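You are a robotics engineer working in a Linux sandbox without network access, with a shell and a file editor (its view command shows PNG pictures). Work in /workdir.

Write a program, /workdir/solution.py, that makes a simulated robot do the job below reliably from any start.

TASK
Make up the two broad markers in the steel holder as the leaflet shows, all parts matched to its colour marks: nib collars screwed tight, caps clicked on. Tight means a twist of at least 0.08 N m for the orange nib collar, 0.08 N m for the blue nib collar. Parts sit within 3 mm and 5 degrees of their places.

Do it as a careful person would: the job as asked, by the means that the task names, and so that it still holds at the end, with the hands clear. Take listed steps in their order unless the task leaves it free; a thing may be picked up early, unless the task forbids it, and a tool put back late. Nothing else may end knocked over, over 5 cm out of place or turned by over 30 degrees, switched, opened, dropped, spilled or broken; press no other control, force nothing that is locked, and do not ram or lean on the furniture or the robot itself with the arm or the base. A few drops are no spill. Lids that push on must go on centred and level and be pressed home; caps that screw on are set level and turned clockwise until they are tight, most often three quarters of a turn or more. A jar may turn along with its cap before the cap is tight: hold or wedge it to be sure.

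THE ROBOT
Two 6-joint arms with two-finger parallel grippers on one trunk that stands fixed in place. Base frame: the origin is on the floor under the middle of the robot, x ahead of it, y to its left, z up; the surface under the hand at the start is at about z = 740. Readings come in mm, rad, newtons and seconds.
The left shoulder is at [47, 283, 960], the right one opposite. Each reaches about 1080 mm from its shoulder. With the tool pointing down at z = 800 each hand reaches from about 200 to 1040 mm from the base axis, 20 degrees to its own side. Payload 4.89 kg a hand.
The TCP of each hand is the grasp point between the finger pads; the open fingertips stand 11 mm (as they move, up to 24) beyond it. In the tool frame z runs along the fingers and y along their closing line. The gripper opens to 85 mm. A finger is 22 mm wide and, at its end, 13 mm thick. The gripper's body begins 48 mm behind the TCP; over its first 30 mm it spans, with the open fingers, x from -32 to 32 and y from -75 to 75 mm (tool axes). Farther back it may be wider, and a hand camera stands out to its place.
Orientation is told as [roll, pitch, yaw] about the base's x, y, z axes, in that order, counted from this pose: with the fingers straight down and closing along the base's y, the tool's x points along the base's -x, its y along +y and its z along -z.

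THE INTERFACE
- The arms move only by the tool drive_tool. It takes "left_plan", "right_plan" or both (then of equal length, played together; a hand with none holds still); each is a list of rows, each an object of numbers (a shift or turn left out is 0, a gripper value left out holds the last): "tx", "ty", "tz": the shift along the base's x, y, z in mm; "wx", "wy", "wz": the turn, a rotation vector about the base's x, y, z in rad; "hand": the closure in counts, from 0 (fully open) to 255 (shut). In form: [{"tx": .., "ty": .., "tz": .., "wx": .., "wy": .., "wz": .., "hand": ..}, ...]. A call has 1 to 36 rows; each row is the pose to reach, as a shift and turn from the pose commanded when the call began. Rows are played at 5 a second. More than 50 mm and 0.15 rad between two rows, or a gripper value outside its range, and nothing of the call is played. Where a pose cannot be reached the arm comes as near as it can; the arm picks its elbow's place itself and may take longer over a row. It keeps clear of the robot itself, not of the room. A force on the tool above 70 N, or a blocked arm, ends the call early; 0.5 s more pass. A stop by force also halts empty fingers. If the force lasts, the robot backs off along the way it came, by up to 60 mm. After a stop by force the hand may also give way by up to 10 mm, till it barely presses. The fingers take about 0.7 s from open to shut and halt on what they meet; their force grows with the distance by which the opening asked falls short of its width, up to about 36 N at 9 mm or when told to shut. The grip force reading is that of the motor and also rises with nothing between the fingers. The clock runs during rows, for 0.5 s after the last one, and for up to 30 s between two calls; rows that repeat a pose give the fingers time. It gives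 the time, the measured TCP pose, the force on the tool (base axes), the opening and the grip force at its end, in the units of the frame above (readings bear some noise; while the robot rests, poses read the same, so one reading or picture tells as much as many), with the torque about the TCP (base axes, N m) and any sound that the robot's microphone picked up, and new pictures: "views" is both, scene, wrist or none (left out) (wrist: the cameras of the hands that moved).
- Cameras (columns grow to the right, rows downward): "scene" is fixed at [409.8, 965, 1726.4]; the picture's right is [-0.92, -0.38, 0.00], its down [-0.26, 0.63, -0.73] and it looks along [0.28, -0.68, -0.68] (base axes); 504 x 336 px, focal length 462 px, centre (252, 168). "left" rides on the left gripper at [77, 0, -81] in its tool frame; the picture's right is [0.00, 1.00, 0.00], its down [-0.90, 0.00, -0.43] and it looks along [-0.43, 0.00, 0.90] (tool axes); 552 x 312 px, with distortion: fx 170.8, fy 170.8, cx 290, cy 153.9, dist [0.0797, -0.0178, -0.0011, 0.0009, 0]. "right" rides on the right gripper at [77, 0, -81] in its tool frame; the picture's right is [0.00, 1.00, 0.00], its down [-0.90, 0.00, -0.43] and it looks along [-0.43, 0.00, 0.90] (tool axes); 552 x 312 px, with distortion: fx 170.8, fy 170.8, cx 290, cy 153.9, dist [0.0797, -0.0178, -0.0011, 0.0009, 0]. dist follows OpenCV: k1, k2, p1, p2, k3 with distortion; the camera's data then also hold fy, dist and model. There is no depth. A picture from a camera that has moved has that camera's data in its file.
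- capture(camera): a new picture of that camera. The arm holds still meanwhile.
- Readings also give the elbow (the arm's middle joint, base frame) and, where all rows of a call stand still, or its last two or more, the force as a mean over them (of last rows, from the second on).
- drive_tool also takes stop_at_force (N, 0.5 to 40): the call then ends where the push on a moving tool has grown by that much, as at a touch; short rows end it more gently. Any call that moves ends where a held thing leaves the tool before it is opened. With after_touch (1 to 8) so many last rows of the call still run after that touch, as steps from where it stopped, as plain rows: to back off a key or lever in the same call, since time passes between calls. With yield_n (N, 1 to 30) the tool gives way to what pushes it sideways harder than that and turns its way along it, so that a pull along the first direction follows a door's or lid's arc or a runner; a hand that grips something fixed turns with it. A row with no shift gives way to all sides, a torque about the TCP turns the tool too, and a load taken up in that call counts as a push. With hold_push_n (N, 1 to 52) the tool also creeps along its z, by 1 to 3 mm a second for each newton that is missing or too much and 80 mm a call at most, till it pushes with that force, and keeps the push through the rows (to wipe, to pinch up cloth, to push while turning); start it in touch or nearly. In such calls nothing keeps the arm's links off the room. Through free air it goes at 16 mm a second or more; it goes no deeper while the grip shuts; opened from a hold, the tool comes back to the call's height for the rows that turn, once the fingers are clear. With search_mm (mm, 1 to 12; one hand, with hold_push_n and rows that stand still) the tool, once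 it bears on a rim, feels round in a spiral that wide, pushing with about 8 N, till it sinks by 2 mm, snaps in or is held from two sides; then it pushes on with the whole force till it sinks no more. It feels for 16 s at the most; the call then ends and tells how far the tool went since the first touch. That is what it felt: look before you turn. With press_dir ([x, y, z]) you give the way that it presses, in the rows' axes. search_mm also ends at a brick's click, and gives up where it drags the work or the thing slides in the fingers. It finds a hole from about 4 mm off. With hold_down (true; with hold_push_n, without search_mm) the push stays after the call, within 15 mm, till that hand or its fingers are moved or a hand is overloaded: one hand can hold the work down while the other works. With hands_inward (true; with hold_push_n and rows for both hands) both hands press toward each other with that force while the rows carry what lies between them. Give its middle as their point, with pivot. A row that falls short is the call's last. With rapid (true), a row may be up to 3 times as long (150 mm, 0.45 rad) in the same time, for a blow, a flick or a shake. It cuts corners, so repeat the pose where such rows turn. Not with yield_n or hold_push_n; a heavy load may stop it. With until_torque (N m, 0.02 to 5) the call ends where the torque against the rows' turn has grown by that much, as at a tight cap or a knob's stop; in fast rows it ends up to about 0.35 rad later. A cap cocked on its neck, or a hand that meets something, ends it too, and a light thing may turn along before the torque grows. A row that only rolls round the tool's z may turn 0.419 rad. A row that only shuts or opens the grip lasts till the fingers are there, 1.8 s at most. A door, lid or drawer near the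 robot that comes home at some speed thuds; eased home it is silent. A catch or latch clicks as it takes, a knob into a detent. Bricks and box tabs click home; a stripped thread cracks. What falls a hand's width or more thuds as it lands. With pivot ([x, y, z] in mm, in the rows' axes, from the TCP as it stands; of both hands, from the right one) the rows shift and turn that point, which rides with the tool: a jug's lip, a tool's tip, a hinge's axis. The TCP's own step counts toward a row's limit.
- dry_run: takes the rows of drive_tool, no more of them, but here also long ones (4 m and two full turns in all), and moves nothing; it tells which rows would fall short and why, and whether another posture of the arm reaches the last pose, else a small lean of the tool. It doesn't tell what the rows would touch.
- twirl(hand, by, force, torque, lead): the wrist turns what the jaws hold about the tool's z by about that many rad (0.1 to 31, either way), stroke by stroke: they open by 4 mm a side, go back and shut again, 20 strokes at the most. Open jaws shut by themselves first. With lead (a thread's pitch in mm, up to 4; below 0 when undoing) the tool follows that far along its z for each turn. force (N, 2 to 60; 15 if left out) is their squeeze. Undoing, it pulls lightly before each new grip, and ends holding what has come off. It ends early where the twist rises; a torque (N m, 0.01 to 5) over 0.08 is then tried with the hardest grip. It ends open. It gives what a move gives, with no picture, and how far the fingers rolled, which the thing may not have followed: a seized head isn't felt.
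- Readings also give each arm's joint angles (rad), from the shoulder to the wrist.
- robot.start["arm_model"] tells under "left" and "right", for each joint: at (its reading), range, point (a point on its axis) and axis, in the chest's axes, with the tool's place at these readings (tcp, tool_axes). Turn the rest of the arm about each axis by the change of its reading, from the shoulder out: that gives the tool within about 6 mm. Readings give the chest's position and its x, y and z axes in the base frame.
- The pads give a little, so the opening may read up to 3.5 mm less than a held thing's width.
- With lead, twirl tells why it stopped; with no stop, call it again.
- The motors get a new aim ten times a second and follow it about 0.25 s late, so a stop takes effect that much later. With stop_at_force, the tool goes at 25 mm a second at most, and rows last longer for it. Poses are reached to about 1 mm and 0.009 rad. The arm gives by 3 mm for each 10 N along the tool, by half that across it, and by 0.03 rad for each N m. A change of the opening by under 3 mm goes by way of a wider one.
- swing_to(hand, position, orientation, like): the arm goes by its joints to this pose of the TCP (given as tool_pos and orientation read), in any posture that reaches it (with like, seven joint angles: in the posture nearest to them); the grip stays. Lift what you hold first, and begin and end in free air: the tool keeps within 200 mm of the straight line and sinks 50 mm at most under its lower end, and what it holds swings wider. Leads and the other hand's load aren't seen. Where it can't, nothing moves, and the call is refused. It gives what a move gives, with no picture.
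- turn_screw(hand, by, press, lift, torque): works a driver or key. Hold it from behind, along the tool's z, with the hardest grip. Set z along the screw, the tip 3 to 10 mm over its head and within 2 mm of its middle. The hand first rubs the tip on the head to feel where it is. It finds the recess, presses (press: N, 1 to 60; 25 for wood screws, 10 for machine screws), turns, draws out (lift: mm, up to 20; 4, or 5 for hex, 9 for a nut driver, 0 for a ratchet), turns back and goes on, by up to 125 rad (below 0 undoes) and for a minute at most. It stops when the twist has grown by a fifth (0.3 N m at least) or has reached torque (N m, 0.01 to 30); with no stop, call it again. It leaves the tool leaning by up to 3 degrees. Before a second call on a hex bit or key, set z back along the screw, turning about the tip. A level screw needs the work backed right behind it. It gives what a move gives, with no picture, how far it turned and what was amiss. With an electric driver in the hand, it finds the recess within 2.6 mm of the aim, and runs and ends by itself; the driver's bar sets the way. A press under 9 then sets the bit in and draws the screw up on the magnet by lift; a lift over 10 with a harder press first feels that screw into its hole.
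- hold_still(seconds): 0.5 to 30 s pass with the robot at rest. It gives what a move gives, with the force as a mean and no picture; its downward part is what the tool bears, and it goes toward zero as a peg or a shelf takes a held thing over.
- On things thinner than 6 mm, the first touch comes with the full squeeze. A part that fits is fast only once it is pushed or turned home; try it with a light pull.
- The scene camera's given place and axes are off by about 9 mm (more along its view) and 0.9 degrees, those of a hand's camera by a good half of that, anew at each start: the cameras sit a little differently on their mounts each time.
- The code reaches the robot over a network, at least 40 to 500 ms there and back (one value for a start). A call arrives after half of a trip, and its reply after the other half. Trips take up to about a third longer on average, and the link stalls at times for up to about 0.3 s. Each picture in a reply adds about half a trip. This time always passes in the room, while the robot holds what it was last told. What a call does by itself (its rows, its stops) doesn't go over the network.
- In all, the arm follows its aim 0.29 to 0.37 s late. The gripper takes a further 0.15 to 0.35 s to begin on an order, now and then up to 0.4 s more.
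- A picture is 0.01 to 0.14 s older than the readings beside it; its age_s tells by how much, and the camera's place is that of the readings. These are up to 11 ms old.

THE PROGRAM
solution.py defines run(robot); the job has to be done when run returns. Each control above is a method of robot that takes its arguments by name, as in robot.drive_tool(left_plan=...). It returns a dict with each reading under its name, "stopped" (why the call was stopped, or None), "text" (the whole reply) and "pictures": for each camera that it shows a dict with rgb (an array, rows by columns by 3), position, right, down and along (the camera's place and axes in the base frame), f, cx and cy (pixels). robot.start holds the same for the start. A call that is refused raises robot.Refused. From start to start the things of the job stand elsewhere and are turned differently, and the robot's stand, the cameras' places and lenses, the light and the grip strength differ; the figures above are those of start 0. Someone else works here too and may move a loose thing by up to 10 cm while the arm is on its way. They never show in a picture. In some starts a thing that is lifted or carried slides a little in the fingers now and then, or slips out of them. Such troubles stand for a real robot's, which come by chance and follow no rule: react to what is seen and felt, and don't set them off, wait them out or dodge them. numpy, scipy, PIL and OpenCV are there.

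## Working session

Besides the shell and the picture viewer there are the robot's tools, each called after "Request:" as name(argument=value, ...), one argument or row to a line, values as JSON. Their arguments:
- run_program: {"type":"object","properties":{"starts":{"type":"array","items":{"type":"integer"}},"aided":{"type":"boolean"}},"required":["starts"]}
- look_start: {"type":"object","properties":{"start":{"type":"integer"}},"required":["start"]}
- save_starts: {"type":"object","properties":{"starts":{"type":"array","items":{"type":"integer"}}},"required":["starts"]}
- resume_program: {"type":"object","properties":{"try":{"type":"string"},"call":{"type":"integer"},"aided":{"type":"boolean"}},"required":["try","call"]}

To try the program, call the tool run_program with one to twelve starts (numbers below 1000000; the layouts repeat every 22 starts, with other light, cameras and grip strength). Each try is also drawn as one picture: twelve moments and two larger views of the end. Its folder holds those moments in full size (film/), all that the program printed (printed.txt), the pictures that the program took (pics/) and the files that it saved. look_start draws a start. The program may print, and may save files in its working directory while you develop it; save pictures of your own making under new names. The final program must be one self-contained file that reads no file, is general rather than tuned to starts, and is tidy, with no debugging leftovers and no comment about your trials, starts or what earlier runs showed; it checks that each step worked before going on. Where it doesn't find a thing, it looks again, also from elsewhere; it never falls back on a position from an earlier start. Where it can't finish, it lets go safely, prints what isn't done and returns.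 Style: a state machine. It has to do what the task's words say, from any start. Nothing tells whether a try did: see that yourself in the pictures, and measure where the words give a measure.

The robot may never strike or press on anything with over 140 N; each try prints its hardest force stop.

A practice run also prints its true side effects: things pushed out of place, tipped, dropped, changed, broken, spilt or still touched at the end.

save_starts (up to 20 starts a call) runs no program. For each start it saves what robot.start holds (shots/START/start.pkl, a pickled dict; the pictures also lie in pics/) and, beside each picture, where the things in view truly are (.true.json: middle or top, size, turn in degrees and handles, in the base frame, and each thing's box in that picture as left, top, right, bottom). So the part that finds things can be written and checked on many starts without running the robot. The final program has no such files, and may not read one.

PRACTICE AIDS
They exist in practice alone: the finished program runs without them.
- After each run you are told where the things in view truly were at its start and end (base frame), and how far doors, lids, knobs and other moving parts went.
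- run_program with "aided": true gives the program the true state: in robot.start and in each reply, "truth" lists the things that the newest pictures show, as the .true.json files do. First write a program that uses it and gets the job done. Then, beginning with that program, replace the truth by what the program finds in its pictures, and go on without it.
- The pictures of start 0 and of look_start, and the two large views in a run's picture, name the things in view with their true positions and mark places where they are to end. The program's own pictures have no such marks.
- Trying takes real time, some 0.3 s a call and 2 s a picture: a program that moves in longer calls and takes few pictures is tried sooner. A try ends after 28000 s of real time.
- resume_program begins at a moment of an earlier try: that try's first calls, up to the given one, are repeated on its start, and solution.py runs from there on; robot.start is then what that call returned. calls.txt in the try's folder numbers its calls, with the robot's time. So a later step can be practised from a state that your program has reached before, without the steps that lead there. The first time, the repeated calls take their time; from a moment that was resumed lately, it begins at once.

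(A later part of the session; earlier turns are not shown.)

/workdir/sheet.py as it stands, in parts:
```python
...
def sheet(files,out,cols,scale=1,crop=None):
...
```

```bash
cd /workdir && sed -n 1,100p solution.py; cat src/f_arm.py
```

```text
"""Make up two broad markers in the steel holder: barrels, cartridges, nib collars, caps.

The hand cameras calibrate themselves on the holder and find the parts by fitting their shapes.
A state machine then takes the parts one by one in the leaflet's order. Lengths are in mm and
angles in rad. Poses are 4x4 matrices; a part's frame has its origin at the foot and z along its axis.
"""
import functools
import itertools
from dataclasses import dataclass, field

import cv2
import numpy as np
from scipy.optimize import least_squares
from scipy.spatial import ConvexHull
from scipy.spatial.transform import Rotation

SIDES = {"left": 1, "right": -1}
COLOURS = ("orange", "blue")
KINDS = ("barrel", "cartridge", "collar", "cap")
X, Y, Z = np.eye(3)
TOOL_DOWN = np.diag([-1.0, 1.0, -1.0])
TABLE_GUESS = 740.0


class Trouble(Exception):
    """A step did not work; the state machine decides how to go on."""


# ---------------------------------------------------------------- geometry

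def unit(v):
    return v / np.linalg.norm(v, axis=-1, keepdims=True)


def turn(vector):
    return cv2.Rodrigues(np.asarray(vector, float))[0]


def turn_vector(rotation):
    return Rotation.from_matrix(rotation).as_rotvec()


def frame(rotation=np.eye(3), origin=(0, 0, 0)):
    pose = np.eye(4)
    pose[:3, :3], pose[:3, 3] = rotation, origin
    return pose


def inverse(pose):
    return frame(pose[:3, :3].T, -pose[:3, :3].T @ pose[:3, 3])


def carry(pose, points):
    return np.asarray(points, float) @ pose[:3, :3].T + pose[:3, 3]


def shifted(pose, shift):
    return frame(pose[:3, :3], pose[:3, 3] + shift)


def turned(pose, vector, pivot):
    rotation = turn(vector)
    return frame(rotation, pivot - rotation @ pivot) @ pose


def angle_between(a, b):
    return np.arctan2(np.linalg.norm(np.cross(a, b)), np.dot(a, b))


def turn_onto(a, b):
    """The shortest turn that takes direction a to direction b, as a rotation vector."""
    axis = np.cross(a, b)
    return axis / max(np.linalg.norm(axis), 1e-9) * angle_between(a, b)


def circle(radius, corners=24):
    angles = np.arange(corners) * 2 * np.pi / corners
    return radius * np.c_[np.cos(angles), np.sin(angles)]


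def rectangle(half_x, half_y, corner=0.0):
    """Corners of a rectangle, counter-clockwise, optionally cut off."""
    quarter = [(half_x, half_y - corner), (half_x - corner, half_y)] if corner else [(half_x, half_y)]
    quarter = np.array(quarter, float)
    half = np.vstack([quarter, quarter[::-1] * (-1, 1)])
    return np.vstack([half, -half])


def prism(outline, low, high, top_outline=None):
    top_outline = outline if top_outline is None else top_outline
    return np.vstack([np.c_[outline, np.full(len(outline), low)], np.c_[top_outline, np.full(len(outline), high)]])


def lattice(*coordinates):
    """All points that can be made from the given values for each coordinate."""
    return np.array(list(itertools.product(*coordinates)), float)


def box_corners(low, high):
    return lattice(*zip(low, high))


# ---------------------------------------------------------------- the arms

ROW_SHIFT, ROW_TURN, ROWS_PER_CALL, GUARD_FORCE = 42.0, 0.12, 34, 8
ROLL_LIMIT, ROLL_RESERVE, REACH_RESERVE = 3.04, 0.05, 4.0
THREAD_PITCH, TIGHT_TORQUE, UNDO_TORQUE = 3.0, 0.18, 0.6


def tool_pose(position, yaw=0.0, lean=(0, 0, 0)):
    return frame(turn(lean) @ turn(Z * yaw) @ TOOL_DOWN, position)


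def lean_vectors(*sizes):
    """No lean, and leans of the given sizes in eight directions, as rotation vectors."""
    return [0 * X] + [size * turn(Z * k * np.pi / 4) @ X for size in sizes for k in range(8)]


def lean_and_yaw(tool):
    lean = turn_onto(-Z, tool[:3, 2])
    return lean, turn_vector(turn(-lean) @ tool[:3, :3] @ TOOL_DOWN)[2]


def blend(start, end, share):
    rotation = turn(turn_vector(end[:3, :3] @ start[:3, :3].T) * share) @ start[:3, :3]
    return frame(rotation, start[:3, 3] + share * (end[:3, 3] - start[:3, 3]))


def apart(start, end):
    """The distance and the angle between two poses."""
    return np.linalg.norm(end[:3, 3] - start[:3, 3]), np.linalg.norm(turn_vector(end[:3, :3] @ start[:3, :3].T))


def paced(poses, speed=1.0):
    """One pose for each row along a chain of poses, starting and ending gently."""
    efforts = [max(shift / ROW_SHIFT, angle / ROW_TURN) + 1e-9 for shift, angle in map(apart, poses, poses[1:])]
    marks = np.r_[0, np.cumsum(efforts)]
    for count in itertools.count(1):
        rates = np.minimum(speed, np.minimum(0.4 * np.arange(1, count + 1), 0.2 * np.arange(count, 0, -1)))
        if rates.sum() >= marks[-1]:
            break
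    places = np.interp(np.cumsum(rates) / rates.sum() * marks[-1], marks, np.arange(len(poses)))
    firsts = np.minimum(places.astype(int), len(poses) - 2)
    return [blend(poses[first], poses[first + 1], place - first) for first, place in zip(firsts, places)]


def arched(heights):
    """The lowest profile over the given heights that has no dips."""
    heights = np.maximum(heights, np.maximum(np.r_[heights[1:], heights[-1]], np.r_[heights[0], heights[:-1]]))
    return np.minimum(np.maximum.accumulate(heights), np.maximum.accumulate(heights[::-1])[::-1])


class Arm:
    """One arm: its readings, its geometry and its moves."""

    def __init__(self, robot, side):
        self.robot, self.side, self.sign, self.camera = robot, side, SIDES[side], Camera()
        start, model = robot.start, robot.start["arm_model"][side]
        chest = frame(np.array(start["chest axes"]).T, start["chest position"])
        self.shoulder, _, _, elbow, forearm_end, knuckle, _ = carry(chest, model["point"])
        tcp = carry(chest, model["tcp"])
        across, along = chest[:3, :3] @ model["axis"][1], chest[:3, :3] @ model["tool_axes"][2]
        self.hand_length = (tcp - knuckle) @ along
        self.wrist_length = np.linalg.norm(tcp - self.hand_length * along - knuckle)
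        self.offset = (knuckle - self.shoulder) @ across
        self.upper = np.linalg.norm(np.cross(elbow - self.shoulder, across))
        self.lower = np.linalg.norm(np.cross(forearm_end - elbow, across))
        self.mount, self.bias = None, np.eye(4)
        self.held, self.grip, self.snapped, self.bumped = None, None, False, False
        self.read(start)
        self.aim = self.pose
        self.home = tool_pose((520, 470 * self.sign, 1010))

    def read(self, reply):
        rotation = Rotation.from_euler("xyz", reply[self.side + "_orientation"]).as_matrix() @ TOOL_DOWN
        self.reading = frame(rotation, reply[self.side + "_tool_pos"])
        self.force, self.gap = np.array(reply[self.side + "_force"]), reply[self.side + "_finger_gap"]
        self.snapped |= any(line.startswith("heard") and "snap" in line for line in reply["text"].splitlines())
        return reply

    @property
    def pose(self):
        return self.reading @ self.bias

    def view(self, reply=None):
        """A picture of the hand camera. Its place tells the tool's pose more finely than the readings do."""
        reply = self.read(reply) if reply else self.send([np.eye(4)], relative=True, views="wrist")
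        picture = reply["pictures"][self.side]
        if self.mount is None:
            self.mount = inverse(self.reading) @ camera_pose(picture)
        self.bias = inverse(self.reading) @ camera_pose(picture) @ inverse(self.mount)
        view = View(picture, self.camera, self.pose, self.gap)
        if self.held:
            self.held.pose = view.tool @ self.grip
            view.paint_out(view.free, self.held)
        return view

    @property
    def parked(self):
        return apart(self.aim, self.home)[0] < 30

    def spheres(self, opening=None):
        """Spheres in the tool's frame that cover the hand and what it holds."""
        gaps = (self.gap, self.gap if opening is None else opening)
        hand = hand_spheres(max(gaps), min(gaps))
        if not self.held:
            return hand
        points = carry(self.grip, np.r_[self.held.shape.corners, self.held.shape.points[::3]])
        return np.r_[hand, np.c_[points, np.full(len(points), 5.0)]]

    def posture(self, tools):
        """For an array of tool poses: the reach to spare, the last joint's angle, and spheres round the links."""
        along = tools[..., :3, 2]
        wrist = tools[..., :3, 3] - self.hand_length * along
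        x, y, _ = np.moveaxis(wrist - self.shoulder, -1, 0)
        heading = np.arctan2(y, x) - np.arcsin(np.clip(self.offset / np.hypot(x, y), -1, 1))
        across = np.stack([-np.sin(heading), np.cos(heading), 0 * heading], -1)
        link = np.cross(along, across)
        singular = np.linalg.norm(link, axis=-1) < 0.35
        link = unit(link + 1e-9)
        knuckle = wrist - self.wrist_length * link
        end = knuckle - self.offset * across
        span = np.linalg.norm(end - self.shoulder, axis=-1, keepdims=True)
        outward = (end - self.shoulder) / span
        forward = (self.upper ** 2 - self.lower ** 2 + span ** 2) / (2 * span)
        rise = np.sqrt(np.maximum(self.upper ** 2 - forward ** 2, 0))
        elbow = self.shoulder + forward * outward + rise * np.cross(outward, across)
        centres = [wrist + 70 * along, wrist, wrist - 40 * along, (wrist + knuckle) / 2,
                   knuckle, knuckle - 30 * link, (knuckle + end) / 2]
        centres += [end + share * (elbow - end) for share in np.arange(6) / 8]
        spare = np.where(singular, -1.0, self.upper + self.lower - REACH_RESERVE - span[..., 0])
        roll = np.arctan2((tools[..., :3, 1] * link).sum(-1), -(tools[..., :3, 0] * link).sum(-1))
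        return spare, roll, np.stack(centres, -2)

    def reaches(self, tools):
        spare, roll, _ = self.posture(tools)
        return (spare > 0) & (np.abs(roll) < ROLL_LIMIT - ROLL_RESERVE)

    def row(self, start, pose):
        move = np.r_[pose[:3, 3] - start[:3, 3], turn_vector(pose[:3, :3] @ start[:3, :3].T)]
        return dict(zip(("tx", "ty", "tz", "wx", "wy", "wz"), map(float, move)))

    def send(self, poses, opening=None, relative=False, **options):
        """One call of drive_tool. Relative poses are corrections that leave the aim as it is."""
        rows = [self.row(np.eye(4) if relative else self.aim, pose) for pose in poses]
        if opening is not None:
            rows[0]["hand"] = int(np.clip((85.2 - opening) / 0.3347, 0, 255))
        reply = self.read(self.robot.drive_tool(**{self.side + "_plan": rows}, **options))
        if reply["stopped"] or "hold_push_n" in options or "out of reach" in reply["text"]:
            self.aim = self.pose
        elif not relative:
            self.aim = poses[-1]
        if self.held and self.gap < 5:
            raise Trouble(f"the {self.held} left the fingers")
        return reply

    def follow(self, poses, opening=None, **options):
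        """Plays one pose per row, in as many calls as it takes; returns why it was stopped, if it was."""
        while poses:
            within = [apart(self.aim, pose)[1] < 1.9 for pose in poses[:ROWS_PER_CALL]]
            count = within.index(False) if False in within else len(within)
            reply = self.send(poses[:count] + poses[count - 1:count], opening, **options)
            if reply["stopped"] or "out of reach" in reply["text"]:
                return reply["stopped"] or "out of reach"
            poses = poses[count:]
        return None

    def move(self, *legs, opening=None, speed=1.0):
        """Moves along chains of poses, slowing down between one chain and the next.

        It goes by feel after a bump, and with a part in the hand, which may have slid down unseen."""
        poses, start = [], self.aim
        for leg in legs:
            poses += paced([start, *leg], speed)
            start = poses[-1]
        stopped = self.follow(poses, opening, **({"stop_at_force": GUARD_FORCE} if self.held or self.bumped else {}))
        if stopped:
            self.bumped |= "force" in stopped
            raise Trouble(f"the {self.side} arm was stopped: {stopped}")

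    def feel(self, target, force, speed=0.12):
        """Moves straight to a pose until something resists; tells whether it touched."""
        return bool(self.follow(paced([self.aim, target], speed), stop_at_force=force))

    def settle(self, target, within=1.0, point=(0, 0, 0)):
        """Goes slowly to a pose near by and corrects by the readings until a point on the tool is in place."""
        if apart(self.aim, target)[0] > 0.5 or apart(self.aim, target)[1] > 0.005:
            self.move([target], speed=0.25)
        for attempt in range(7):
            error, angle = carry(target, point) - carry(self.pose, point), apart(self.pose, target)[1]
            if np.linalg.norm(error * (1, 1, 0.5)) < within + 0.1 * attempt and angle < 0.015:
                break
            rotation = turn_vector(target[:3, :3] @ self.pose[:3, :3].T) * (angle > 0.008)
            shift = error - np.cross(rotation, target[:3, :3] @ point)
            self.send([frame(turn(0.6 * rotation), 0.6 * shift)], relative=True)

    def relieve(self):
        """Gives way upward and sideways until the tool no longer presses on anything."""
        for _ in range(4):
            force = np.r_[self.force[:2], max(self.force[2], 0)]
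            if np.linalg.norm(force) < 2.5:
                break
            self.send([frame(origin=np.clip(force * (0.15, 0.15, 0.3), -3, 8))] * 3, relative=True)
        self.aim = self.pose

    def push(self, force, **options):
        """Presses straight down until a force is borne, then backs off till it barely touches."""
        for _ in range(2):
            reply = self.send([np.eye(4)] * 5, relative=True, hold_push_n=force, press_dir=[0, 0, -1], **options)
            if reply["stopped"] or self.force[2] > force / 2:
                break
        self.relieve()

    def twirl(self, turns):
        """Screws down what is between the fingers, or undoes it; tells whether it became tight."""
        torque, lead = (TIGHT_TORQUE, THREAD_PITCH) if turns > 0 else (UNDO_TORQUE, -THREAD_PITCH)
        reply = self.robot.twirl(hand=self.side, by=float(2 * np.pi * turns), force=20, torque=torque, lead=lead)
        self.read(reply)
        self.aim = self.pose
        return turns > 0 and "rose to the torque" in reply["text"]

    def set_fingers(self, opening):
        self.held = None
        self.send([np.eye(4)], opening, relative=True)

    def sketches(self, goal):
        """Chains of poses from the present one to the goal, straight or curved, turning either way round."""
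        (lean, yaw), (last_lean, last_yaw) = lean_and_yaw(self.aim), lean_and_yaw(goal)
        swing = (last_yaw - yaw + np.pi) % (2 * np.pi) - np.pi
        start, end = self.aim[:3, 3], goal[:3, 3]
        run, nest = end - start, np.array([690.0, 230.0 * self.sign, max(start[2], end[2])])
        # a way is a list of points to pass, each with the share of the turn that is made by then
        ways = [[(start + run / 2, 0.5)], [(nest, 0.0), (nest, 1.0)]]
        ways += [[(start + share * run + bulge * np.cross(run, Z), share)]
                 for bulge in (0.25, -0.25, 0.55, -0.55) for share in (0.3, 0.7)]
        swings = [swing, swing - 2 * np.pi * np.sign(swing)] if abs(swing) > 0.5 else [swing]
        for way, whole_swing in itertools.product(ways, swings):
            keys = np.array([(*point, share) for point, share in [(start, 0.0), *way, (end, 1.0)]])
            angle, steps = abs(whole_swing) + np.linalg.norm(last_lean - lean), []
            for first, last in zip(keys, keys[1:]):
                count = 2 + int(max(np.linalg.norm((last - first)[:3]) / 15, angle * (last - first)[3] / 0.1))
                steps += list(np.linspace(first, last, count))
            yield np.array([tool_pose(step[:3], yaw + step[3] * whole_swing, lean + step[3] * (last_lean - lean))
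                            for step in steps])

    def routes(self, goal, solids, spheres):
        """Chains of poses that lead over the solids from the present place to the goal's, the direct one first.

        A held part is kept as low as the solids allow.
        If all chains are out of reach, the wrist leans back to make up for it."""
        found, margin = False, 40.0 if self.bumped else 16.0
        for corrections in (0, 4):
            for poses in () if found else self.sketches(goal):
                if self.held:
                    poses[:, 2, 3] = min(self.aim[2, 3], goal[2, 3])
                for correction in range(corrections + 1):
                    if correction:
                        axes = unit(np.cross(poses[:, :3, 2], poses[:, :3, 3] - self.shoulder))
                        angles = np.clip((5 - self.posture(poses)[0]) / self.hand_length, 0, 0.15)
                        poses[:, :3, :3] = Rotation.from_rotvec(axes * angles[:, None]).as_matrix() @ poses[:, :3, :3]
                    poses[:, 2, 3] = arched(poses[:, 2, 3] + self.lifts(poses, spheres, solids, margin))
                spare, roll, _ = self.posture(poses)
                if spare.min() > -2 and np.abs(roll[1:]).max() < ROLL_LIMIT and np.abs(np.diff(roll)).max() < 1:
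                    found = True
                    yield list(poses)

    def body(self, tools, spheres):
        """Centres and radii of the spheres of the hand and the links at each of the tool poses."""
        links = self.posture(tools)[2]
        hand = spheres[:, :3] @ np.swapaxes(tools[:, :3, :3], 1, 2) + tools[:, None, :3, 3]
        return np.concatenate([hand, links], 1), np.r_[spheres[:, 3], np.full(links.shape[1], 52.0)]

    def lifts(self, tools, spheres, solids, margin):
        """How far each of the tool poses must be raised to pass over the solids."""
        centres, radii = self.body(tools, spheres)
        lacks = [(solid.cover(centres, radii + margin) - centres[..., 2]).max(1) for solid in solids]
        return np.max(lacks, 0, initial=0)

    def clearance(self, tools, spheres, solids):
        """The least distance between the arm and the solids at each of the tool poses, up to 30 mm."""
        centres, radii = self.body(tools, spheres)
        least, lowest = np.full(len(tools), 30.0), (centres[..., 2] - radii).min(0)
        for solid in solids:
            low = lowest < solid.top + 30
            if low.any():
                least = np.minimum(least, (solid.distance(centres[:, low]) - radii[low]).min(1))
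        return least
```

```bash
cd /workdir && python3 - <<'E'
import glob,sheet
fs=[sorted(glob.glob(f'runs/040_start{s}/film/11_*.png'))[0] for s in range(187,199)]
sheet.sheet(fs,'tmp/ends_040.png',4,0.75)
E
grep -n "#" solution.py | grep -v "# ------" | cut -c1-170 | grep -i "start\|trial\|run\b\|earlier\|debug"; cmp solution.py runs/040_start198/solution.py && echo tested-file
```

```text
tested-file
```

View /workdir/tmp/ends_040.png

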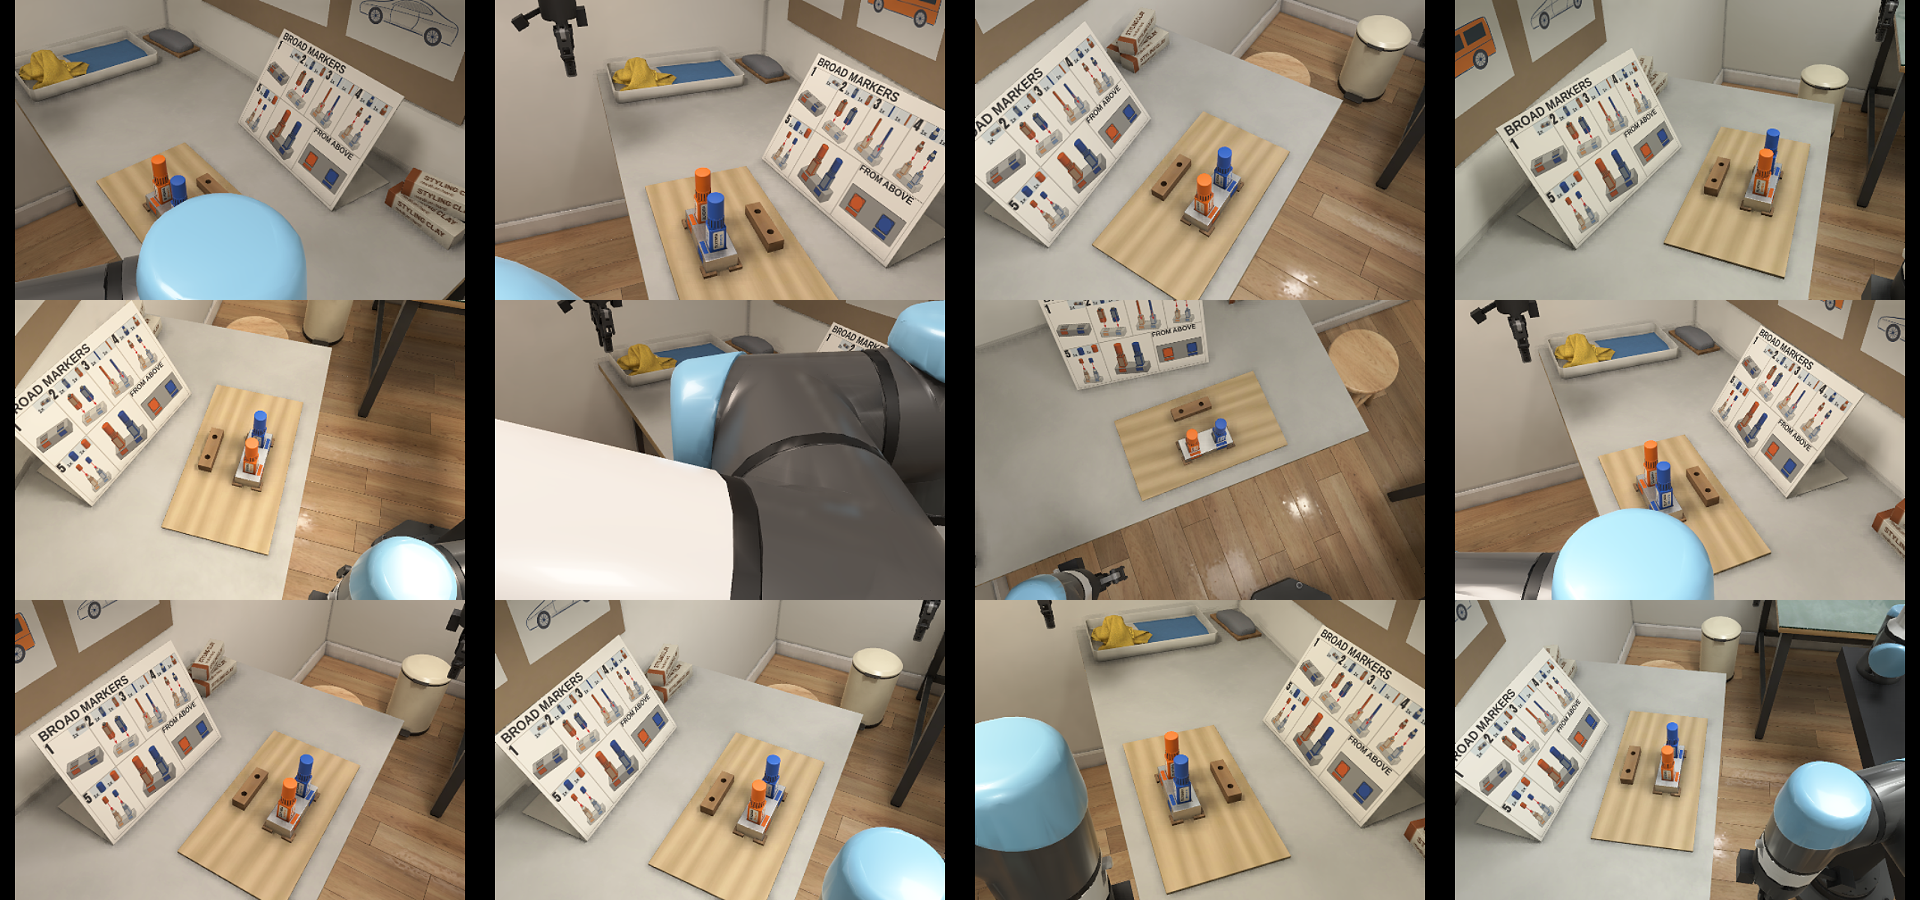

